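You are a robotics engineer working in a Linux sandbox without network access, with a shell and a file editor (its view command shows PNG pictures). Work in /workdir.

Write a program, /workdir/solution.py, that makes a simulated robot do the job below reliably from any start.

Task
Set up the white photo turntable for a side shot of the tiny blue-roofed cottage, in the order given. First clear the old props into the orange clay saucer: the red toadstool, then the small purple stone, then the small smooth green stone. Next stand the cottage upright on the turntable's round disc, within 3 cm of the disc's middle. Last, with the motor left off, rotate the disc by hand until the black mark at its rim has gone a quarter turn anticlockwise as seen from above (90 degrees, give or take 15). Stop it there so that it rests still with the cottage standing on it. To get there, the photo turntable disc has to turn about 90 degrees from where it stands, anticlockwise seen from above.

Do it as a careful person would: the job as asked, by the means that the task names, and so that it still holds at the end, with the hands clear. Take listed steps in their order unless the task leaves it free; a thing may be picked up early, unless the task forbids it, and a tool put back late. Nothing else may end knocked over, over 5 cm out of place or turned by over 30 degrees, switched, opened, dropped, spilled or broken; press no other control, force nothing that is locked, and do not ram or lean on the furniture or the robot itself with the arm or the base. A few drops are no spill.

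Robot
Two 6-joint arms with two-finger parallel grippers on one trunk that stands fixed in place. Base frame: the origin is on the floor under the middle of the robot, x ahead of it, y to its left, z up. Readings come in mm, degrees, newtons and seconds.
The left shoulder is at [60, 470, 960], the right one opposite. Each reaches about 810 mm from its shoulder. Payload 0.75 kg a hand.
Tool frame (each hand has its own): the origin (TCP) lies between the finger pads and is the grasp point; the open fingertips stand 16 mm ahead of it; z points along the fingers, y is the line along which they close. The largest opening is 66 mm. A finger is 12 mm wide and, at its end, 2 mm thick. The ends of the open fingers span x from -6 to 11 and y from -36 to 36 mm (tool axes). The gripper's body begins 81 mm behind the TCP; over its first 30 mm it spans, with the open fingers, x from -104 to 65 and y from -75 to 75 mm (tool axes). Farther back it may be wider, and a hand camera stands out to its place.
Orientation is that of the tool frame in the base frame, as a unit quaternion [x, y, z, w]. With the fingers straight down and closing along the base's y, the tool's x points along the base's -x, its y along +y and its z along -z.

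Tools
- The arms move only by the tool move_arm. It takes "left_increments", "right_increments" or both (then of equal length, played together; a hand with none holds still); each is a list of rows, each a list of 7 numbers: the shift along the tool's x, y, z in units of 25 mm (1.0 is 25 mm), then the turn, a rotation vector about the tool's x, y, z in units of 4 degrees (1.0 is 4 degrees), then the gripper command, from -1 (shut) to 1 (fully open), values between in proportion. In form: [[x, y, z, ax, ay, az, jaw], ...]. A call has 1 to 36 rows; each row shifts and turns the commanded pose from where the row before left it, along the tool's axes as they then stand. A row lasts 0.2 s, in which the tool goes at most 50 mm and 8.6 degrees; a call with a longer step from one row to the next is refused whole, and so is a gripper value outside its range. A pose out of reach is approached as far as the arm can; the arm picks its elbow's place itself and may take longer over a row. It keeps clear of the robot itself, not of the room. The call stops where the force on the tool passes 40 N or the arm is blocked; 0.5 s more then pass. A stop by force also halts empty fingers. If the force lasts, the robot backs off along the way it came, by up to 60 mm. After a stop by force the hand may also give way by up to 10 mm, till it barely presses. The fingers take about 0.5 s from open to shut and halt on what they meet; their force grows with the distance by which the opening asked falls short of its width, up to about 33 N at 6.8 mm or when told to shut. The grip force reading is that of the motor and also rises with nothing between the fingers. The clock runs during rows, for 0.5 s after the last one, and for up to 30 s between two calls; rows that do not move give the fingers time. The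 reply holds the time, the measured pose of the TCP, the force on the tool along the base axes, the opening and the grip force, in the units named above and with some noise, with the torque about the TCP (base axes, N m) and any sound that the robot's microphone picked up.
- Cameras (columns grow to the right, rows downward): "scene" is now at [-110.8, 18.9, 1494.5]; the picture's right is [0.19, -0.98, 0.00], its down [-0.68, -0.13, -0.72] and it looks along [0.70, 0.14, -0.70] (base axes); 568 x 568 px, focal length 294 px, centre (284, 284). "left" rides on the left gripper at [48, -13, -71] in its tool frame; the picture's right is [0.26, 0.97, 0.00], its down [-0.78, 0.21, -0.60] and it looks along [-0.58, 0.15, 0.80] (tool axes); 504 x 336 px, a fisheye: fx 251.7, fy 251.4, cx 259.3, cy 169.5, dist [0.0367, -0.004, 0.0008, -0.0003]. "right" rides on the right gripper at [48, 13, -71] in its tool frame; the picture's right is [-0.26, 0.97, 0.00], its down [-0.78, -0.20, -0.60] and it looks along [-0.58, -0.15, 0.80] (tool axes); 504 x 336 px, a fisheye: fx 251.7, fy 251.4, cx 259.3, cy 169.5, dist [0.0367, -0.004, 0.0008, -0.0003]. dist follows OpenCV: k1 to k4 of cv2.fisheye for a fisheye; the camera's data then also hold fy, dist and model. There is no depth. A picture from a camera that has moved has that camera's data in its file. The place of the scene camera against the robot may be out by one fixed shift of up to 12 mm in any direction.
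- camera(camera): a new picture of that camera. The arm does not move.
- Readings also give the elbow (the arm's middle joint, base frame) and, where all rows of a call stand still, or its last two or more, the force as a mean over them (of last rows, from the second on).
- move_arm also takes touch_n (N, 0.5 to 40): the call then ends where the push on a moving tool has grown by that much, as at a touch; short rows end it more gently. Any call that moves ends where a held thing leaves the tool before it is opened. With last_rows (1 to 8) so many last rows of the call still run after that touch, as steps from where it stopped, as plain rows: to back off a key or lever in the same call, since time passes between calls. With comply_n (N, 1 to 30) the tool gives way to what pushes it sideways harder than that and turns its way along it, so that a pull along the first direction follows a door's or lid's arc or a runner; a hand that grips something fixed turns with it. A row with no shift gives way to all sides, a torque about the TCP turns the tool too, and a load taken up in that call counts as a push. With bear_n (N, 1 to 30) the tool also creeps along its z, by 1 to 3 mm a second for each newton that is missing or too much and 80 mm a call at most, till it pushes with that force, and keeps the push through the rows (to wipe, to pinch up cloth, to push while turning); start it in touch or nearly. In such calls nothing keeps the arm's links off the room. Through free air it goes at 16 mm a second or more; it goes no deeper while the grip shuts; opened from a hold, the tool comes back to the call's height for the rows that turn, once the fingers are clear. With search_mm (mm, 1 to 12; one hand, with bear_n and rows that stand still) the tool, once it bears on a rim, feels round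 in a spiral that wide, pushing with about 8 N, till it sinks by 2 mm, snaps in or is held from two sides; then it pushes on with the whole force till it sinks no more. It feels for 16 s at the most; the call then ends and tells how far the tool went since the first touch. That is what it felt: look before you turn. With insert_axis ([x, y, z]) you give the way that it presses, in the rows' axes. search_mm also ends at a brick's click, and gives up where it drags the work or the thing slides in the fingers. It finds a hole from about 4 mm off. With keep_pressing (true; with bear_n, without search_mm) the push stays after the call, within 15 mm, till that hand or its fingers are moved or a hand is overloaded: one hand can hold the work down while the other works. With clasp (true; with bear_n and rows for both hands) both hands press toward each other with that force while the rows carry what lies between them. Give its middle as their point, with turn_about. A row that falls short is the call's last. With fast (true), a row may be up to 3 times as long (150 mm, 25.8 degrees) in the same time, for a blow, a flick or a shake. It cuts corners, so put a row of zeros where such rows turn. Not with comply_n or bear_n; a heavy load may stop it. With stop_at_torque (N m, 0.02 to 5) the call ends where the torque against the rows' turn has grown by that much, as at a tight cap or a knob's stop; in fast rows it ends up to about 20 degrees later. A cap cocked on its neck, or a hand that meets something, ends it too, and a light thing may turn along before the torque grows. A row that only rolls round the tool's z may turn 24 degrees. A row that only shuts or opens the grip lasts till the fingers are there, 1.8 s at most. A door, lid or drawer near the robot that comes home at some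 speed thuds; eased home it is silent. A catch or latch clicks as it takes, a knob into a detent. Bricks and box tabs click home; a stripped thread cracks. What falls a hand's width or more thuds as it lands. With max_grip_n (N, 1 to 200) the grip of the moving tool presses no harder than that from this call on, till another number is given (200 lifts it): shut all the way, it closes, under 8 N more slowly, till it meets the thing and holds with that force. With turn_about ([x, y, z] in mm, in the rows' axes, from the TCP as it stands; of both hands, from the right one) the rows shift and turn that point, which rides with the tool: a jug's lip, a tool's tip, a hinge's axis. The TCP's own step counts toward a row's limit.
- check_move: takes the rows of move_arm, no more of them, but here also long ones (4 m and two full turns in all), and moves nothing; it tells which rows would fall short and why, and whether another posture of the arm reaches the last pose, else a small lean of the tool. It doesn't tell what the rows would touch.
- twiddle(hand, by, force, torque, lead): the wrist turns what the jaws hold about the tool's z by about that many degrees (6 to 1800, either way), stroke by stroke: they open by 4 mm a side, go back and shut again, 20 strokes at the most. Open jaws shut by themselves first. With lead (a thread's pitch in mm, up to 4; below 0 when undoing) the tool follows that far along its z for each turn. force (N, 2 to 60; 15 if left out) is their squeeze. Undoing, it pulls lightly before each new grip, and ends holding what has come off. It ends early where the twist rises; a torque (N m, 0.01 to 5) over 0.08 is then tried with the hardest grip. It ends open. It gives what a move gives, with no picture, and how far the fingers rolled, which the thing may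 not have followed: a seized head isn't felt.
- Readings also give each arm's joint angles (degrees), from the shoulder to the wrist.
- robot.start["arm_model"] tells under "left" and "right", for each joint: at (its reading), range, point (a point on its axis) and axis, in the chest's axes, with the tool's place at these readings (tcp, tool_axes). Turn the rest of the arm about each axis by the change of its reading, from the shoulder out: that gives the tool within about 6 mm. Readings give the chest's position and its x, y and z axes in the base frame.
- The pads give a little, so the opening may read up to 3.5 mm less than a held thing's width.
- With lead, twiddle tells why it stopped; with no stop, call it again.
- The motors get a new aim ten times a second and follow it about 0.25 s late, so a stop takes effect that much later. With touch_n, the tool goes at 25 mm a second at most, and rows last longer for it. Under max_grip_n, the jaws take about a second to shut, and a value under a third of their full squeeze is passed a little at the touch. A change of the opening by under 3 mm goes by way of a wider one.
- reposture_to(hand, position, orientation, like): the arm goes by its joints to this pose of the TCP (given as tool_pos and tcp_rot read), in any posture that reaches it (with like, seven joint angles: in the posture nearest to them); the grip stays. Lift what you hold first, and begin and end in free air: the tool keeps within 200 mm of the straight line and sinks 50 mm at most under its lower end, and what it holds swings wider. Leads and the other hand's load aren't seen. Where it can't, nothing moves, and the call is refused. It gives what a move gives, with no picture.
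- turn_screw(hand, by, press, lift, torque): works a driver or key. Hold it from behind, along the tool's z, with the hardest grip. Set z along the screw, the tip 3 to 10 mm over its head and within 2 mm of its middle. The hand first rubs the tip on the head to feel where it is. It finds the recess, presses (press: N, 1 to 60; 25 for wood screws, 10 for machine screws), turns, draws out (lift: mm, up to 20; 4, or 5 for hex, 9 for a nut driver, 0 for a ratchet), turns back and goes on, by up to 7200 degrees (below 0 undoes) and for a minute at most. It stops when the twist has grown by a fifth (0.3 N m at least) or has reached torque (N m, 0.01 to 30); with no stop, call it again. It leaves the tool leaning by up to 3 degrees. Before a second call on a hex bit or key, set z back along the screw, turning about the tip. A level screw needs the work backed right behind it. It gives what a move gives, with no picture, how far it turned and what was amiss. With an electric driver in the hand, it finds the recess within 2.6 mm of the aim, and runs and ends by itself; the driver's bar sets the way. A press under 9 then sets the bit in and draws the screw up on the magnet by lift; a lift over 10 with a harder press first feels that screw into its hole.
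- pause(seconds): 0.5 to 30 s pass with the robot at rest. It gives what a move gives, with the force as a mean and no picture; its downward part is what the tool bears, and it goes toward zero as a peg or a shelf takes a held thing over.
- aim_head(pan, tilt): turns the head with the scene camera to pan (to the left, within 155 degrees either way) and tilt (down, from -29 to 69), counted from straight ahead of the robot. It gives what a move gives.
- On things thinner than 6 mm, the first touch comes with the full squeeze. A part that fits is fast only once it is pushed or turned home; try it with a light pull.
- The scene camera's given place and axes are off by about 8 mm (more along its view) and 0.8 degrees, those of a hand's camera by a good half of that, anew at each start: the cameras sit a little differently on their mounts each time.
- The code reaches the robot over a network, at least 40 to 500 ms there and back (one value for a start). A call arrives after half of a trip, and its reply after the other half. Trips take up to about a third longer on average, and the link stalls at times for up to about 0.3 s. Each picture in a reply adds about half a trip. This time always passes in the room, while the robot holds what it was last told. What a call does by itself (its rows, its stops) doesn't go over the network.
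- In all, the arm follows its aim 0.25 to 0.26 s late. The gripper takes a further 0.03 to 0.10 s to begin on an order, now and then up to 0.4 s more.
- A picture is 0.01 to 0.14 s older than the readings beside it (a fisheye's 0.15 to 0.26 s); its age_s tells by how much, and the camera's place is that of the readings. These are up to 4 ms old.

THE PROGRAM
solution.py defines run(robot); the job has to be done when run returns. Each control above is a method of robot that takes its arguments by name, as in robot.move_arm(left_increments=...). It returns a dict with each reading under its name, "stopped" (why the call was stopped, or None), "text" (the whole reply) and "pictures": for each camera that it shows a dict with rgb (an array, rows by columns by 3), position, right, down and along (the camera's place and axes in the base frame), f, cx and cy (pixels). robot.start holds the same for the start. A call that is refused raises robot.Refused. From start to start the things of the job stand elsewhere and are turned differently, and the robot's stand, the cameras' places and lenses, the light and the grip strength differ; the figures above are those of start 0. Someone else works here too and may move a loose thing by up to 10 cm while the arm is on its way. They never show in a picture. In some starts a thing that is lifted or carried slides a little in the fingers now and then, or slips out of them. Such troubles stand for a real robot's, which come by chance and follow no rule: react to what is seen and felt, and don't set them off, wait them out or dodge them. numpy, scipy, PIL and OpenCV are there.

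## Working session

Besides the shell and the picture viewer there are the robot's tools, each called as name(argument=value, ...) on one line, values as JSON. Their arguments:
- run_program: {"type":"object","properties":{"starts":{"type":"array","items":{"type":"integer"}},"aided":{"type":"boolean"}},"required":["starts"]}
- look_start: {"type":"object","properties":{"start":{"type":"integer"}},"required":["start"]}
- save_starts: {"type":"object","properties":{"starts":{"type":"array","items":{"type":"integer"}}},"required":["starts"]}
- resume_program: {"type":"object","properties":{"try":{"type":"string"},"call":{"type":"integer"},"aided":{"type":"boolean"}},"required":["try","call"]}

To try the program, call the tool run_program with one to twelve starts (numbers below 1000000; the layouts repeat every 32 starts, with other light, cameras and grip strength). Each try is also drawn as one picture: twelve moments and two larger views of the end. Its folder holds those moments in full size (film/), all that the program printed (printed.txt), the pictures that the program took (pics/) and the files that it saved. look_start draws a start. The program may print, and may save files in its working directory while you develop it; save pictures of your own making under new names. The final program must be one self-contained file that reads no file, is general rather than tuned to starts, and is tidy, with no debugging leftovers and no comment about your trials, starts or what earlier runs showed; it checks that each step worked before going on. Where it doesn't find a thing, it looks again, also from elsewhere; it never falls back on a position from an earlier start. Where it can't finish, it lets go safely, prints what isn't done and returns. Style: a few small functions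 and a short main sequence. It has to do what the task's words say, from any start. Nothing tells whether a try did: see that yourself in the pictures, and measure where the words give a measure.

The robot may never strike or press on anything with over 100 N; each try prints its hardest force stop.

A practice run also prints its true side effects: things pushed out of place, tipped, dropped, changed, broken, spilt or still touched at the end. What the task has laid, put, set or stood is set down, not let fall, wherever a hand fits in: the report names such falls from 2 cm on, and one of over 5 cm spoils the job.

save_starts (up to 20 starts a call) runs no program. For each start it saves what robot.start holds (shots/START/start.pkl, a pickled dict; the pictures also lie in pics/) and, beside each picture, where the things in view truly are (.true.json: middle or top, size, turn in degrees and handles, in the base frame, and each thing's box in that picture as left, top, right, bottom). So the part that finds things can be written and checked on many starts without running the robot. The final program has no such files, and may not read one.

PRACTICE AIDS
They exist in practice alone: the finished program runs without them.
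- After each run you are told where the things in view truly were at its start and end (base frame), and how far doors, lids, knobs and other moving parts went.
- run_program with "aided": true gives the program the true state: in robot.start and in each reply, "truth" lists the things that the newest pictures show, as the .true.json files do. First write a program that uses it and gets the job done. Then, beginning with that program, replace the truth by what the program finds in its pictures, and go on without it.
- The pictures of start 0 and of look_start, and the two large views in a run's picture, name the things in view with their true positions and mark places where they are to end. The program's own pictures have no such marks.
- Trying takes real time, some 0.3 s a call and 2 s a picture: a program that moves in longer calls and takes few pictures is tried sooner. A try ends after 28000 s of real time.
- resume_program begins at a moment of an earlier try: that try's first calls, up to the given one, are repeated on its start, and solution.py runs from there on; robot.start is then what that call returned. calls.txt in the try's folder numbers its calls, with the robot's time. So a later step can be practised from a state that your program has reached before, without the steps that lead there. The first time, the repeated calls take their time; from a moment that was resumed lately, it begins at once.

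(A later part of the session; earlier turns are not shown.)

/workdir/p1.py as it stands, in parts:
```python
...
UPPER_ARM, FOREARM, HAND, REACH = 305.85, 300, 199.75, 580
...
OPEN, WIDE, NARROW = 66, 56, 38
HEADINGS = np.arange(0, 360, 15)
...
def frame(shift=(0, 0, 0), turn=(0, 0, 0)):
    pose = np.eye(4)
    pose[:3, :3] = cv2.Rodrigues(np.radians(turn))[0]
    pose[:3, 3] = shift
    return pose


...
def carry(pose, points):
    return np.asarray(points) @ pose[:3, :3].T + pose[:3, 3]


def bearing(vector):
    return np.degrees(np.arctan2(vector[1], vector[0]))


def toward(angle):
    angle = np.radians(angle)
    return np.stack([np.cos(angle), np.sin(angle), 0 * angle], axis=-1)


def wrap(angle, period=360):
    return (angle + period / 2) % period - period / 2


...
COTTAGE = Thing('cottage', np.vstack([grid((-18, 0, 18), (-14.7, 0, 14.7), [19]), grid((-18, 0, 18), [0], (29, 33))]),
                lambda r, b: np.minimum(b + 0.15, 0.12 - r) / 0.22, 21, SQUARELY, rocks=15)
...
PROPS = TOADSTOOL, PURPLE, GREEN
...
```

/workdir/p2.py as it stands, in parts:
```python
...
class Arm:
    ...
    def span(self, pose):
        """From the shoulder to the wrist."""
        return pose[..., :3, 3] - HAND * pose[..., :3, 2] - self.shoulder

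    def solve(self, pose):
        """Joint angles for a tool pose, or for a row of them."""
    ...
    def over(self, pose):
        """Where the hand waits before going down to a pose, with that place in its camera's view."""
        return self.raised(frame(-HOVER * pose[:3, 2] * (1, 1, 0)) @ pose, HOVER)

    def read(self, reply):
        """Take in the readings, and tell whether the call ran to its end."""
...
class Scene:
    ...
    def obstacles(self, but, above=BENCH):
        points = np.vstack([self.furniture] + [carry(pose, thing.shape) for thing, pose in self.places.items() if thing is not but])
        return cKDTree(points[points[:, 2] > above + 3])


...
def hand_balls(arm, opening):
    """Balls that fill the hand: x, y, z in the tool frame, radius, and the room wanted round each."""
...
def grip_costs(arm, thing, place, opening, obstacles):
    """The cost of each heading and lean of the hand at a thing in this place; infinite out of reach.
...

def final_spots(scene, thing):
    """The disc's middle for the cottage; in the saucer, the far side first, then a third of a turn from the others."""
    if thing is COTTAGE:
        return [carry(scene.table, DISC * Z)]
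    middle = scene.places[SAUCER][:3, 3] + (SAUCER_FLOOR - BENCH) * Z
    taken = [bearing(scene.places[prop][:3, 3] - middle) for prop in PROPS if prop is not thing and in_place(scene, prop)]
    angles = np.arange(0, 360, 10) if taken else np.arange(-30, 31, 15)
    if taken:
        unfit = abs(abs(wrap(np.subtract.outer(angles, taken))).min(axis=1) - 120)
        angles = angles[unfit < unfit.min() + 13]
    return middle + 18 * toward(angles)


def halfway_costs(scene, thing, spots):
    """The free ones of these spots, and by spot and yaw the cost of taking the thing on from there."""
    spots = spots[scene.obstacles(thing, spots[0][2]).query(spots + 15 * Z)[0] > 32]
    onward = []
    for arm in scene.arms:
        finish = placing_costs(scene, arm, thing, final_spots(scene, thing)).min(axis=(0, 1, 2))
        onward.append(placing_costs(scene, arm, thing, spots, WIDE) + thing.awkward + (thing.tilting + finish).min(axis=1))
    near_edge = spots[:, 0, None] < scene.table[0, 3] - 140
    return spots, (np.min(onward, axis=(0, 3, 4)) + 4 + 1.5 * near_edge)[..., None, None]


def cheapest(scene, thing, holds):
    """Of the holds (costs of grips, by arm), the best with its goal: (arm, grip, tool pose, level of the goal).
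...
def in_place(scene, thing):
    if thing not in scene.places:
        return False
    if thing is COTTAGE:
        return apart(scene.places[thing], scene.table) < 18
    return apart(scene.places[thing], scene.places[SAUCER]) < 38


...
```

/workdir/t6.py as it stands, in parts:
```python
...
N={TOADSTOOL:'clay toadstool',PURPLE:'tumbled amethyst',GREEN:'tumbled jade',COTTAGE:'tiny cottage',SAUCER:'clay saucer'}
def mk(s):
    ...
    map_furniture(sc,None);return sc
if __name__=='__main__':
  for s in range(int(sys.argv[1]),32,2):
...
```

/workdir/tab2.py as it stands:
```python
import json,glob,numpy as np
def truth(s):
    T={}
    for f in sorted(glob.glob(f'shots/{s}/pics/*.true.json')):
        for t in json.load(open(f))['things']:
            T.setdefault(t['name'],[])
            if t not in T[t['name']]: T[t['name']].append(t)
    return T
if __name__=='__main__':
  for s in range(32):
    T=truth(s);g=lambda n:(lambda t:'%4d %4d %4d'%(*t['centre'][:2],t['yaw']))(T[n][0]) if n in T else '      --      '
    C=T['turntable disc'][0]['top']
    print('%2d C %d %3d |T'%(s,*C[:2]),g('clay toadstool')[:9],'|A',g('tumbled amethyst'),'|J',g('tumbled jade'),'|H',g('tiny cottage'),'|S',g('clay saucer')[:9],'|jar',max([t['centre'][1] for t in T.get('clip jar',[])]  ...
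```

```bash
cd /workdir && cat > t7.py <<'E'
from t6 import *
import p2
np.set_printoptions(precision=1,suppress=True,linewidth=220)
def why(sc,arm,t,place,opening):
    ob=sc.obstacles(t,place[2,3]);c=grip_costs(arm,t,place,opening,ob)+np.where(np.isinf(t.awkward),np.inf,0)
    for k in np.argsort(c.ravel())[:3]:
        g=np.unravel_index(k,c.shape)
        if np.isinf(c[g]): return
        p=place@t.grips[g];out=''
        for pose in p,arm.over(p):
            B=hand_balls(arm,opening);j=arm.solve(pose);sl=np.radians(j[1]);el=UPPER_ARM*(np.sin(sl)*toward(j[0])+np.cos(sl)*Z)
            P=np.vstack([carry(pose,B[:,:3]),arm.shoulder+np.linspace(el,arm.span(pose),8)]);B=np.vstack([B,[(0,0,-300-i,40,20) for i in range(8)]])
            d,i=ob.query(P);m=((d-B[:,3])/B[:,4]).argmin();out+=' ball %s gap %.0f at %s;'%(B[m,:3].round(),d[m]-B[m,3],(ob.data[i[m]]-sc.table[:3,3]).round())
        print('  ',arm.hand,'%.1f'%c[g],wrap(HEADINGS[g[0]]+bearing(place[:,0])).round(),LEANS[g[1]],'e%d'%arm.solve(p)[2],out)
if __name__=='__main__':
    sc=mk(int(sys.argv[1]));n=int(sys.argv[2])
    for t in (PROPS+(COTTAGE,))[:n]:
        while not in_place(sc,t):
            ob=sc.obstacles(t,sc.places[t][2,3]);sc.places[t]=cheapest(sc,t,{a:grip_costs(a,t,sc.places[t],WIDE,ob)+t.awkward for a in sc.arms})[3]
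    t=(PROPS+(COTTAGE,))[n]
    print('pick');[why(sc,a,t,sc.places[t],WIDE) for a in sc.arms]
    s=final_spots(sc,t);s=s[len(s)//2];print('put',s);[why(sc,a,t,frame(s),33) for a in sc.arms]
E
python t7.py 23 2; python t7.py 18 2; python t7.py 12 3
```

```text
   plan red toadstool 2.0 left 0 [30, 0] 30 [508.   1. 884.] 84 42
   plan purple stone 3.6 left 345 [25, 0] 30 [475.   4. 884.] 56 38
pick
   left 5.5 -53.0 [55  0] e25  ball [ 24.  72. -87.] gap 21 at [ -93. -306.  898.]; ball [ 24.  72. -87.] gap 74 at [ -87. -269.  912.];
   left 7.8 -68.0 [55  0] e19  ball [ 24.  48. -87.] gap 25 at [ -84. -304.  898.]; ball [ 55. -13. -80.] gap 52 at [-140. -279.  898.];
   right 0.5 82.0 [10  0] e56  ball [   0.    0. -200.] gap 27 at [ -77. -512. 1060.]; ball [   0.    0. -140.] gap 28 at [ -77. -512. 1060.];
   right 0.5 7.0 [20  0] e69  ball [-27. -72. -87.] gap 16 at [ -77. -512.  990.]; ball [-27. -72. -87.] gap 24 at [ -97. -523. 1050.];
   right 0.5 -8.0 [10  0] e56  ball [-27. -72. -87.] gap 16 at [ -88. -516.  990.]; ball [-27. -72. -87.] gap 21 at [ -88. -516. 1050.];
put [492.  28. 884.]
   left 150.7 -45.0 [25  0] e50  ball [  1. -19.   6.] gap -5 at [-111. -256.  896.]; ball [ 12.  32. -64.] gap 33 at [-120. -151.  971.];
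   left 150.8 -60.0 [25  0] e49  ball [ 24.  72. -87.] gap -5 at [ -67. -154.  969.]; ball [ 10.  28. -46.] gap 27 at [-102. -154.  969.];
   left 150.8 -30.0 [25  0] e49  ball [  1. -19.   6.] gap -4 at [-106. -258.  896.]; ball [ 24.  72. -87.] gap 48 at [-132. -135.  975.];
   right 151.2 45.0 [35  0] e48  ball [  8. -23. -16.] gap -6 at [ -92. -271.  910.]; ball [  5. -18.  14.] gap 38 at [ -87. -270.  912.];
   right 151.2 60.0 [35  0] e47  ball [  8. -23. -16.] gap -7 at [ -87. -269.  912.]; ball [  5. -18.  14.] gap 34 at [ -86. -272.  912.];
   right 151.3 30.0 [35  0] e44  ball [ -0. -21.  -4.] gap -5 at [ -93. -262.  905.]; ball [-27.  72. -87.] gap 106 at [-139. -149.  968.];
   plan red toadstool 4.4 left 0 [45, 0] 45 [449. -15. 884.] 88 29
   plan purple stone 4.2 left 0 [20, 0] 20 [418. -22. 884.] 74 30
pick
   left 2.5 -64.0 [45  0] e35  ball [ 24.  72. -87.] gap 39 at [ -22. -274.  898.]; ball [   0.    0. -140.] gap 94 at [-126. -156.  966.];
   left 2.6 -79.0 [50  0] e39  ball [   0.    0. -305.] gap 35 at [-132. -147.  973.]; ball [   0.    0. -140.] gap 70 at [ -90. -154.  969.];
   left 2.6 -49.0 [50  0] e39  ball [ 24.  72. -87.] gap 39 at [ -45. -257.  898.]; ball [ 24.  72. -87.] gap 85 at [ -96. -158.  962.];
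   right 0.1 56.0 [0 0] e80  ball [ 24. -72. -87.] gap 29 at [ -32. -480.  980.]; ball [ 24. -72. -87.] gap 29 at [ -32. -480. 1040.];
   right 0.2 71.0 [0 0] e81  ball [   0.    0. -140.] gap 40 at [ -54. -473. 1040.]; ball [ 54.  15. -81.] gap 30 at [ -77. -476. 1040.];
   right 0.2 41.0 [-10   0] e70  ball [ 24. -72. -87.] gap 28 at [ -32. -480.  990.]; ball [ 24. -72. -87.] gap 37 at [ -32. -480. 1050.];
put [428.9   7.7 884. ]
   left 19.2 -90.0 [20  0] e47  ball [ 24. -72. -87.] gap 2 at [ -84. -154.  969.]; ball [ 55. -13. -80.] gap 20 at [ -36. -109.  988.];
   left 150.6 -45.0 [20  0] e53  ball [ 12.  32. -64.] gap -10 at [ -13. -160.  957.]; ball [  8.  23. -16.] gap 10 at [ -19. -156.  966.];
   left 150.6 -60.0 [20  0] e53  ball [ 12.  32. -64.] gap -9 at [  -1. -160.  957.]; ball [  9.  26. -31.] gap 11 at [  -7. -151.  971.];
   right 30.9 120.0 [20  0] e21  ball [ 7. 21. -4.] gap 1 at [ -25. -235.  899.]; ball [   0.    0. -302.] gap 57 at [-104. -496. 1060.];
   right 121.1 105.0 [20  0] e33  ball [  8. -23. -16.] gap 0 at [  12. -225.  910.]; ball [   0.    0. -302.] gap 60 at [-104. -496. 1060.];
   right 150.7 45.0 [20  0] e48  ball [  7. -21.  -4.] gap -5 at [  -3. -233.  905.]; ball [-27.  72. -87.] gap 78 at [ -78. -147.  973.];
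   plan red toadstool 1.5 left 330 [25, 0] 25 [416. -47. 884.] 87 42
   plan purple stone 1.2 left 180 [20, 0] 25 [384. -47. 884.] 88 49
   plan green stone 2.1 right 15 [30, 0] 20 [397. -74. 884.] 38 76
pick
   left 2.2 -54.0 [25 15] e38  ball [ 24.  72. -87.] gap 16 at [ 165. -140.  990.]; ball [  0.  72. -87.] gap 31 at [ 165. -140. 1060.];
   left 2.8 -39.0 [25 15] e32  ball [ 24.  72. -87.] gap 15 at [ 130. -151.  971.]; ball [  0.  72. -87.] gap 48 at [ 165. -140. 1060.];
   left 3.2 21.0 [55  0] e31  ball [-27.  72. -87.] gap 27 at [  65. -158.  962.]; ball [ 24.  72. -87.] gap 60 at [  -7. -158.  962.];
   right 45.2 51.0 [ 55 -15] e16  ball [   0.    0. -302.] gap 1 at [ -97. -534. 1030.]; ball [   0.    0. -303.] gap 27 at [ -97. -534. 1060.];
   right 160.7 36.0 [55 15] e18  ball [   0.    0. -302.] gap -11 at [ -97. -534. 1030.]; ball [   0.    0. -304.] gap 17 at [ -77. -523. 1060.];
put [440. 320. 988.]
   left 0.1 -15.0 [0 0] e74  ball [-103.   20. -128.] gap 47 at [ 165.  -10. 1140.]; ball [-103.   20. -104.] gap 47 at [ 165.  -10. 1180.];
   left 0.1 -30.0 [0 0] e74  ball [-103.   20. -128.] gap 53 at [ 165.  -40. 1140.]; ball [-103.   20. -104.] gap 53 at [ 165.  -40. 1180.];
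   left 0.2 0.0 [0 0] e74  ball [-103.  -20. -128.] gap 49 at [ 165.  -20. 1140.]; ball [-103.  -20. -104.] gap 49 at [ 165.  -20. 1180.];
```

```bash
cd /workdir && python - <<'E'
s=open('p2.py').read()
a=s.index("def final_spots");b=s.index("def halfway_costs")
s=s[:a]+'''def final_spots(scene, thing):
    """The disc's middle for the cottage. The props go round the saucer a third of a turn apart,
    so that the last one has the side towards the right hand."""
    if thing is COTTAGE:
        return [carry(scene.table, DISC * Z)]
    middle = scene.places[SAUCER][:3, 3] + (SAUCER_FLOOR - BENCH) * Z
    starts = [toward(bearing(scene.places[prop][:3, 3] - middle) - 120 * PROPS.index(prop))
              for prop in PROPS if prop is not thing and in_place(scene, prop)]
    start = bearing(sum(starts)) if starts else bearing(scene.arms[1].shoulder - middle) + 120
    return middle + 20 * toward(start + 120 * PROPS.index(thing) + np.array([-15, 0, 15]))


'''+s[b:]
open('p2.py','w').write(s)
E
cat > t16.py <<'E'
from t6 import *
import p2,t6,copy
from tab2 import truth as tr
def rand(seed):
    if seed<32: return mk(seed)
    g=np.random.default_rng(seed)
    while 1:
        a,b,c=g.integers(32,size=3);T=tr(a);T2=tr(c);C=lambda T:np.array(T['turntable disc'][0]['top']);new=C(tr(b))
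        d,d2=new-C(T),new-C(T2)
        for n in T:
            for e in T[n]:
                for k in 'centre','top':
                    if k in e: e[k]=np.add(e[k],d)
        for n in 'clay toadstool','tumbled amethyst': T[n]=T2[n];T[n][0]['centre']=np.add(T[n][0]['centre'],d2)
        far=lambda n:min(np.hypot(*(T[n][0]['centre'][:2]-(60,y))) for y in(470,-470))
        if all(far(n)<m for n,m in zip(N.values(),(700,640,665,735,645))): break
    for n in N.values(): T[n][0]['yaw']=g.uniform(0,360)
    t6.truth=lambda s:T
    return mk(0)
def plan(sc):
    L=[];p2.print=lambda *a:L.append(a);out='';worst=0
    for t in PROPS+(COTTAGE,):
        out+='|'
        for k in range(4):
            if in_place(sc,t): break
            ob=sc.obstacles(t,sc.places[t][2,3])
            try: arm,g,_,goal=cheapest(sc,t,{a:grip_costs(a,t,sc.places[t],WIDE,ob)+t.awkward for a in sc.arms})
            except Failure: out+='FAIL';worst=999;break
            sc.places[t]=goal;a=L[-1];worst=max(worst,a[2]);out+='%4.1f%s %3d %2d%s%2d e%2d/%2d '%(a[2],a[3][0],a[4]%180,a[5][0],'/+-'[np.sign(a[5][1])],a[6],a[8],a[9])
        else: out+='LOOP';worst=999
    return worst,out
if __name__=='__main__':
    from multiprocessing import Pool
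    def f(s): t6.truth=tr;return plan(rand(s))
    S=range(int(sys.argv[1]),int(sys.argv[2]));R=Pool(2).map(f,S,1)
    for s,(w,o) in zip(S,R):
        if w>float(sys.argv[3]): print(s,o)
    print(np.percentile([r[0] for r in R],(25,50,75,90,95)))
E
time OMP_NUM_THREADS=1 python t16.py 0 96 12
```

```text
12 | 1.8l 135 30/30 e90/45 | 1.3l   0 20/20 e88/46 | 2.2r  15 30/20 e38/79 |20.9l  90 30+29 e34/96 
23 | 2.2l 165 25/25 e80/33 | 7.9l 165 20/10 e51/20 | 2.1r  15 10/20 e56/38 |12.6r   0 50/45 e29/53  3.1l   0 45/40 e41/69 
31 | 5.2l 150 50/50 e39/40 |15.6l 150 40/35 e49/48  8.6r  15 55/30 e22/51 | 1.0r  15 10/10 e73/65 |14.7r   0 25/25 e43/75  7.4l   0 55/50 e26/63 
51 | 5.0l   0 50/50 e112/33 | 6.2l   0 25/35 e89/26 | 1.1r 165 10/10 e44/89 |23.0r 120 45/40 e38/87  0.8l   0 10/10 e47/72 
68 | 1.0l 165 10/10 e44/54 | 0.9l 165 10/10 e58/67 | 2.9l 165 30/20 e39/54 |20.9l 120 35/30 e32/79 
82 | 6.6r  45 55/55 e25/87 | 9.0l 165 25/30 e72/39  1.4r  15 10/10 e48/57 | 2.3r 165 25/10 e37/73 |12.3r   0 50/45 e32/60  2.3l   0 35/35 e44/54 
84 | 2.9l 120 40/40 e77/39 | 2.5l   0 25/30 e74/39 | 3.2r 105 25/10 e47/52 |13.4r  90 55/50 e25/60  1.5l   0 20/20 e43/47 
86 | 0.9l 165 10/10 e46/55 | 0.5l   0  0/ 0 e67/56 |14.3r  30 45/25 e43/41 | 6.8l   0 55-52 e34/88 
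[ 3.875  5.25   7.725 10.85  13.625]
real	5m43.555s
user	11m10.754s
sys	0m0.587s
```

```bash
cd /workdir && python - <<'E'
s=open('p2.py').read()
a=s.index("    starts = [toward(");b=s.index("def halfway_costs")
s=s[:a]+'''    taken = {prop: scene.places[prop][:3, 3] - middle for prop in PROPS if prop is not thing and in_place(scene, prop)}
    thirds = [toward(bearing(place) - 120 * PROPS.index(prop)) for prop, place in taken.items()]
    start = bearing(sum(thirds)) if taken else bearing(scene.arms[1].shoulder - middle) + 120
    spots = 20 * toward(start + 120 * PROPS.index(thing) + np.arange(-30, 31, 15))
    room = np.array([min([31] + [np.linalg.norm(spot - place) for place in taken.values()]) for spot in spots])
    return middle + spots[room > room.max() - 1]


'''+s[b:]
open('p2.py','w').write(s)
E
time OMP_NUM_THREADS=1 python t16.py 0 96 12
```

```text
12 | 1.7l 135 30/30 e90/45 | 1.3l   0 20/20 e88/46 | 2.5r  15 30/10 e38/67 |20.9l  90 30+29 e34/96 
23 | 1.9l   0 30/30 e84/41 | 7.9l 165 20/10 e51/20 | 2.3r  15 10/20 e56/35 |12.6r   0 50/45 e29/53  3.1l   0 45/40 e41/69 
27 | 5.9l 120 55/55 e79/32 | 7.0l   0 20/20 e52/48  1.7r 165 20/10 e54/48 |12.7r  30 35/25 e40/79 | 1.8l   0 25/25 e40/70 
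31 | 4.6l 150 50/50 e39/39 |15.2l 150 40/35 e49/48  8.2r  15 55/35 e22/52 | 1.4r  15 20/20 e75/76 |14.7r   0 25/25 e43/75  7.4l   0 55/50 e26/63 
51 | 4.8l   0 50/50 e112/32 | 6.2l   0 25/35 e89/26 | 1.5r 165 20/20 e56/98 |23.0r 120 45/40 e38/87  0.8l   0 10/10 e47/72 
68 | 1.0l 165 20/20 e59/63 | 0.9l 165 10/10 e58/67 | 3.4l 165 30/10 e39/50 |20.9l 120 35/30 e32/79 
82 | 6.6r  45 55/55 e25/87 | 8.8l 165 25/30 e72/39  1.3r  15 10/10 e48/62 | 2.7r 165 25/20 e37/81 |12.3r   0 50/45 e32/60  2.3l   0 35/35 e44/54 
84 | 2.9l 120 40/40 e77/39 | 2.1l   0 25/30 e74/44 | 2.9r 105 25/20 e47/66 |13.4r  90 55/50 e25/60  1.5l   0 20/20 e43/47 
86 | 0.9l 165 10/10 e46/55 | 0.5l   0  0/ 0 e67/56 |14.2r  30 45/25 e43/42 | 6.8l   0 55-52 e34/88 
[ 3.875  5.25   7.625  9.95  13.6  ]
real	5m51.095s
user	11m27.005s
sys	0m0.539s
```

```bash
cd /workdir && ls && wc -l p1.py p2.py dev.py && cat p1.py
```

```text
__pycache__
an8.py
an9.py
cam.py
core.py
dev.py
kin.py
mont.py
o0.txt
o1.txt
old
p1.py
p2.py
pics
runs
see.py
shots
show.py
sm.sh
solution.py
start0
t10.py
t11.py
t12.py
t13.py
t14.py
t15.py
t16.py
t2.py
t3.py
t4.py
t5.py
t6.py
t7.py
t8.py
t9.py
tab.py
tab2.py
v
  297 p1.py
  585 p2.py
   59 dev.py
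  941 total
"""Clear the photo turntable into the saucer, stand the cottage on it and turn the disc a quarter.

Lengths are in mm, angles in degrees, poses are 4 x 4 matrices in the robot's base frame.
"""
from contextlib import suppress

import cv2
import numpy as np
from scipy.ndimage import maximum_filter, minimum_filter
from scipy.optimize import least_squares
from scipy.spatial import ConvexHull, cKDTree
from scipy.spatial.transform import Rotation

BENCH, SAUCER_FLOOR, HOUSING, DISC = LEVELS = 880.0, 884.0, 975.0, 988.0
DISC_RADIUS, HOUSING_HALF = 125, 160
X, Y, Z = np.eye(3)
UPPER_ARM, FOREARM, HAND, REACH = 305.85, 300, 199.75, 580
WAIST, SHOULDER, ELBOW, TWIST, WRIST, ROLL = range(6)
FINGERTIPS = np.array([(6.5, -34, 16), (6.5, 34, 16)])
OPEN, WIDE, NARROW = 66, 56, 38
HEADINGS = np.arange(0, 360, 15)
LEANS = np.array([(out, side) for side in (0, -15, 15) for out in (-20, -10, 0, 10, 20, 25, 30, 35, 40, 45, 50, 55)])
HOVER, CEILING = 60, 1120


class Failure(Exception):
    """A step that cannot be finished."""


# ---------------------------------------------------------------- geometry

def frame(shift=(0, 0, 0), turn=(0, 0, 0)):
    pose = np.eye(4)
    pose[:3, :3] = cv2.Rodrigues(np.radians(turn))[0]
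    pose[:3, 3] = shift
    return pose


def turn_of(pose):
    return Rotation.from_matrix(pose[:3, :3]).as_rotvec(degrees=True)


def carry(pose, points):
    return np.asarray(points) @ pose[:3, :3].T + pose[:3, 3]


def bearing(vector):
    return np.degrees(np.arctan2(vector[1], vector[0]))


def toward(angle):
    angle = np.radians(angle)
    return np.stack([np.cos(angle), np.sin(angle), 0 * angle], axis=-1)


def wrap(angle, period=360):
    return (angle + period / 2) % period - period / 2


def apart(a, b):
    """Level distance between two poses."""
    return np.linalg.norm(a[:2, 3] - b[:2, 3])


def hand_pose(point, heading, lean, side=0):
    """Fingers down, then leaning out towards the heading and to its side. They close across the heading."""
    return frame(point, heading * Z) @ frame(turn=side * X) @ frame(turn=(180 - lean) * Y)


def grid(*axes):
    return np.stack(np.meshgrid(*axes, indexing='ij'), axis=-1).reshape(-1, len(axes)).astype(float)


def rings(*circles):
    return np.vstack([radius * toward(np.arange(0, 360, 12)) + z * Z for radius, z in circles])


def pebble(*size):
    return rings(*[(np.cos(a), 1 + np.sin(a)) for a in np.linspace(-1.2, 1.2, 7)]) * size / 2


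def housing(rounding=22):
    """Points on the turntable's rounded housing, and their normals."""
    low, high = np.array([(10 - HOUSING_HALF, -HOUSING_HALF, BENCH), (HOUSING_HALF, HOUSING_HALF, HOUSING)])
    box = grid(*map(np.linspace, low, high, (53, 53, 17)))
    box = box[((box == low) | (box == high)).any(axis=1)]
    core = np.clip(box, low + rounding, high - rounding)
    normals = (box - core) / np.linalg.norm(box - core, axis=1, keepdims=True)
    return core + rounding * normals, normals


# ---------------------------------------------------------------- things

class Thing:
    """shape: points of its coloured part. tint: a score of log(R/G) and log(B/G), over 1 where it is
    surely that colour. waist: the height at which it is gripped. awkward: the cost of each heading (counted
    from its long axis) and lean of the hand. rocks: the tilt from which it rights itself."""

    def __init__(self, name, shape, tint, waist=0, awkward=0, rocks=0):
        self.name, self.shape, self.tint, self.middle = name, shape, tint, shape.mean(axis=0)
        self.round = np.isscalar(awkward)
        too_low = (LEANS[:, 1] != 0) & (waist < 20)
        self.awkward = 0 * ASKEW + awkward + np.where(too_low, np.inf, 0)
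        tilt = np.linalg.norm(LEANS[:, None] - LEANS, axis=2)
        self.tilting = np.where((tilt <= rocks) & ~too_low, 1.5 * (tilt / (rocks + 1)) ** 2, np.inf)
        pads = frame((-3.5, 0, min(-4, waist - 17.5)))
        self.grips = np.array([[hand_pose(waist * Z, heading, *lean) @ pads for lean in LEANS] for heading in HEADINGS])


ASKEW = np.sin(np.radians(HEADINGS[:, None])) ** 2
SQUARELY = (wrap(HEADINGS[:, None], 90) / 8) ** 2 + ASKEW * (1 + abs(LEANS[:, 1]))
TOADSTOOL = Thing('red toadstool', rings((13.5, 16), (12.5, 21), (9.5, 25.5), (5, 28.5)),
                  lambda r, b: np.minimum(r + 1.1 * b - 0.08, r - b - 0.2) / 0.2, 18, rocks=5)
PURPLE = Thing('purple stone', pebble(29, 21, 17),
               lambda r, b: np.minimum(r + 0.02, b - 0.06) / 0.1, 8.5, 2 * ASKEW, rocks=30)
GREEN = Thing('green stone', pebble(33, 26, 18),
              lambda r, b: np.minimum(-r - 0.02, 0.27 - abs(b + 0.3)) / 0.12, 9, 1.5 * ASKEW, rocks=30)
COTTAGE = Thing('cottage', np.vstack([grid((-18, 0, 18), (-14.7, 0, 14.7), [19]), grid((-18, 0, 18), [0], (29, 33))]),
                lambda r, b: np.minimum(b + 0.15, 0.12 - r) / 0.22, 21, SQUARELY, rocks=15)
SAUCER = Thing('saucer', rings((46, 18), (40, 9), (34, 0)), lambda r, b: np.minimum(r - 0.35, -b - 0.15) / 0.16)
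PROPS = TOADSTOOL, PURPLE, GREEN
THINGS = (SAUCER, COTTAGE) + PROPS


# ---------------------------------------------------------------- seeing

class View:
    """A picture with its camera."""

    def __init__(self, picture):
        self.pose = frame(picture['position'])
        self.pose[:3, :3] = np.column_stack([picture[key] for key in ('right', 'down', 'along')])
        self.focal = np.array([picture['f'], picture.get('fy', picture['f'])])
        self.centre = np.array([picture['cx'], picture['cy']])
        self.lens = np.append(picture['dist'][::-1], 1) if 'dist' in picture else None
        rgb = cv2.GaussianBlur(picture['rgb'].astype(np.float32), (0, 0), 0.7)
        r, g, b = cv2.split(np.log(rgb + 8))
        self.red, self.blue, self.light = r - g, b - g, rgb.max(axis=2)
        self.size = np.array(self.light.shape[::-1])

    def pixels(self, points):
        local = (np.asarray(points) - self.pose[:3, 3]) @ self.pose[:3, :3]
        side = np.linalg.norm(local[..., :2], axis=-1, keepdims=True) + 1e-9
        angle = np.minimum(np.arctan2(side, local[..., 2:]), 1.5)
        radius = np.tan(angle) if self.lens is None else angle * np.polyval(self.lens, angle ** 2)
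        return local[..., :2] / side * radius * self.focal + self.centre

    def on_level(self, pixel, z):
        offset = (pixel - self.centre) / self.focal
        radius = np.linalg.norm(offset) + 1e-9
        angle = np.arctan(radius)
        for _ in range(0 if self.lens is None else 6):
            angle = radius / np.polyval(self.lens, angle ** 2)
        ray = self.pose[:3, :3] @ np.append(offset / radius * np.sin(angle), np.cos(angle))
        return self.pose[:3, 3] + ray * (z - self.pose[2, 3]) / min(ray[2], -1e-3)

    def sample(self, image, points):
        at = np.clip(np.rint(self.pixels(points)), 0, self.size - 1).astype(int)
        return image[at[..., 1], at[..., 0]]

    def contrast(self, image, template, poses):
        """How well a template of (points, weight) parts suits the image at each pose."""
        return sum(weight * self.sample(image, [carry(pose, points) for pose in poses]).mean(axis=1)
                   for points, weight in template)


def find_turntable(view):
    """The turntable's pose on the floor plan, from its white housing on the black plate."""
    along = np.arange(-130, 131, 20)
    template = [(grid(along[::3], along[::3], [HOUSING]), 1)]
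    for size, z, weight in (151, BENCH + 22, 0.5), (164, BENCH + 6, -1), (176, BENCH + 6, -1), (185, BENCH, 1):
        template.append((np.vstack([grid([11 - size], along, [z]), grid(along, [-size], [z])]), weight))
    best = frame()
    for steps in (grid(range(300, 750, 8), range(-200, 600, 8), [0]),
                  grid(range(-14, 15, 2), range(-14, 15, 2), range(-8, 9))):
        poses = [best @ frame((x, y, 0), yaw * Z) for x, y, yaw in steps]
        scores = view.contrast(np.log(view.light + 20), template, poses)
        best = poses[scores.argmax()]
    return best if scores.max() > 3.8 else None


def centre_turntable(views, table):
    """Shift the turntable till the outline of its white housing runs along the sharpest edges in all these views."""
    (points, normals), scores = housing(), 0
    poses = [table @ frame(shift) for shift in grid(range(-20, 21), range(-20, 21), [0])]
    for view in views:
        sight = points - carry(np.linalg.inv(table), view.pose[:3, 3])
        rim = (abs((sight * normals).sum(axis=1)) < 0.12 * np.linalg.norm(sight, axis=1)) & (normals[:, 2] > 0)
        template = [(points[rim] - 3 * normals[rim], 1), (points[rim] + 3 * normals[rim], -1)]
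        scores += view.contrast(view.light, template, poses)
    return poses[scores.argmax()]


def find_jars(view, table):
    """Points filling the glass jars, whose foot, lid and walls look greyer than the wood."""
    def walls(radius):
        return grid([0], (-radius, radius), range(20, 160, 10))

    template = [(rings((46, 2)), 1.5), (rings((59, 0)), -1), (rings((32, 2)), -0.5), (walls(47), 1), (walls(60), -1),
                (rings((45, 165)), 1), (rings((25, 165)), -0.5), (rings((68, 165)), -0.5)]
    feet = carry(table, grid(range(-150, 100, 5), range(-800, -250, 5), [BENCH]))
    poses = [frame(foot, bearing(foot - view.pose[:3, 3]) * Z) for foot in feet]
    scores = view.contrast(np.clip(view.blue, -0.42, -0.05), template, poses)
    for _ in range(2):
        if scores.max() > 0.17:
            foot = feet[scores.argmax()]
            yield foot + rings(*grid((18, 36, 55), range(0, 181, 10)))
            scores[np.linalg.norm(feet - foot, axis=1) < 140] = 0


def outlines(view, thing):
    """Convex outlines of the patches in the thing's colour, cut from loosely to strictly."""
    tint = thing.tint(view.red, view.blue)
    for least, dimmest in (0, 70), (0.5, 70), (0.2, 20), (0.6, 20), (1, 20), (1.4, 20), (1.8, 20), (2.2, 20):
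        mask = ((tint > least) & (view.light > np.where(tint > 1, 20, dimmest))).astype(np.uint8)
        for patch in cv2.findContours(mask, cv2.RETR_LIST, cv2.CHAIN_APPROX_SIMPLE)[0]:
            if cv2.contourArea(patch, True) < -8:
                filled = cv2.fillConvexPoly(np.zeros_like(mask), cv2.convexHull(patch), 1)
                if np.percentile(tint[filled > 0], 80) > 0.9:
                    yield cv2.findContours(filled, cv2.RETR_LIST, cv2.CHAIN_APPROX_NONE)[0][0][:, 0]


def fit_outline(view, shape, edge, start):
    """Shift and turn a shape from the start pose till it fills the outline: (misfit in pixels, pose)."""
    def pose(x):
        return frame(start[:3, 3] + (x[0], x[1], 0), x[2] * Z) @ frame(turn=turn_of(start))

    def misfit(x):
        sides = ConvexHull(view.pixels(carry(pose(x), shape)), qhull_options='QJ').equations
        return np.append((edge @ sides[:, :2].T + sides[:, 2]).max(axis=1) + 0.5 - x[3], 2 * x[3])

    fit = least_squares(misfit, np.ones(4), loss='cauchy', f_scale=1.5, ftol=1e-3, diff_step=1e-3, x_scale=(1, 1, 5, 1))
    return np.abs(fit.fun[:-1]).mean() + 0.3 * abs(fit.x[3]), pose(fit.x)


def matches(view, thing, level_at):
    """Poses of the thing that explain a patch, each with a doubt that is under 1 for a good match."""
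    for edge in outlines(view, thing):
        inside = edge[((edge > 1) & (edge < view.size - 2)).all(axis=1)]
        for level in LEVELS:
            foot = view.on_level(edge.mean(axis=0), level + thing.middle[2]) - thing.middle
            foot[2], sight = level, foot - view.pose[:3, 3]
            if level_at(foot, thing) != level or len(inside) < 0.55 * len(edge) or sight[2] > -0.3 * np.linalg.norm(sight):
                continue
            area = ConvexHull(view.pixels(thing.shape + foot)).volume
            guesses = [(thing.shape, yaw, 0) for yaw in ([0] if thing.round else [0, 60, 120])]
            if thing is COTTAGE:  # the far slope of the glossy roof may mirror the bench
                guesses += [(thing.shape[thing.shape[:, 1] >= 0], bearing(sight) + yaw, 0.15) for yaw in (60, 120)]
            for shape, yaw, doubt in guesses if 0.35 < cv2.contourArea(edge) / area < 1.7 else ():
                misfit, pose = fit_outline(view, shape, inside[::len(inside) // 90 + 1], frame(foot, yaw * Z))
                yield doubt + misfit / (0.45 + 0.035 * np.sqrt(area)), pose


def find(view, thing, level_at, expected=None):
    """The pose that matches best, if any does. Where the thing is expected, a rougher match will do."""
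    found = [(doubt / (1 if expected is None or apart(pose, expected) > 20 else 2.5), pose)
             for doubt, pose in matches(view, thing, level_at)]
    return min(found + [(1, None)], key=lambda match: match[0])[1]


def find_plants(view, table, loose):
    """Points filling the low moss and the potted plants: upright columns whose strong colour hides the wood."""
    wood = carry(table, grid(range(-150, 150, 10), range(-450, -220, 10), [BENCH]))
    clay, moss = view.red > 0.5, view.blue < np.median(view.sample(view.blue, wood)) - 0.25
    other = np.ones(clay.shape, np.uint8)
    for points in loose:
        outline = cv2.convexHull(np.rint(view.pixels(points)).astype(np.int32))
        for thickness in -1, 5:
            cv2.drawContours(other, [outline], 0, 0, thickness)
    feet = carry(table, grid(range(-170, 260, 8), range(-800, -200, 8), [BENCH]))
    columns = feet[:, None] + np.arange(4, 45, 10)[:, None] * Z
    pots = feet[view.sample(clay & other, columns).all(axis=1), None] + grid((-12, 12), (-20, 20), range(10, 140, 15))
    cushions = columns[view.sample(moss & other, columns[:, :3]).all(axis=1), :3]
    return np.vstack([pots.reshape(-1, 3), cushions.reshape(-1, 3)])


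def find_mark(view, table):
    """Bearing of the black mark from the disc's middle: a short dark streak with white all round it."""
    angles, radii = np.arange(0, 360, 0.5), np.arange(84, 133, 2)
    points = table[:3, 3] + DISC * Z + radii[:, None, None] * toward(angles)
    pixels, light = view.pixels(points), np.log(view.sample(view.light, points) + 8)
    grey = np.hypot(view.sample(view.red, points), view.sample(view.blue, points)) < 0.35
    usable = grey & ((pixels > 0) & (pixels < view.size)).all(axis=2)
    around = minimum_filter(light * (usable & (light > np.log(110))), footprint=np.pad(np.zeros((15, 17)), 1, constant_values=1), mode='wrap')
    depth = (around - maximum_filter(np.where(usable, light, np.inf), (5, 1)))[8:-8].max(axis=0)
    return float(angles[depth.argmax()]) if depth.max() > 0.08 else None


def find_fingertips(views, mount):
    """Pixels of the open fingertips: they alone stay dark in all of a hand camera's pictures."""
    light, tool = np.max([view.light for view in views], axis=0), views[0].pose @ np.linalg.inv(mount)
    for tip in FINGERTIPS:
        guess, root = views[0].pixels(carry(tool, [tip, tip * (0, 1.1, 0)]))
        pixels = (grid(range(-40, 41), range(-40, 41)) + guess).astype(int)
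        shade = light[pixels[:, 1], pixels[:, 0]]
        dark = pixels[shade < np.percentile(shade, (3, 70)) @ (0.6, 0.4)]
        yield dark[np.argsort(dark @ (root - guess))[:5]].mean(axis=0)
```

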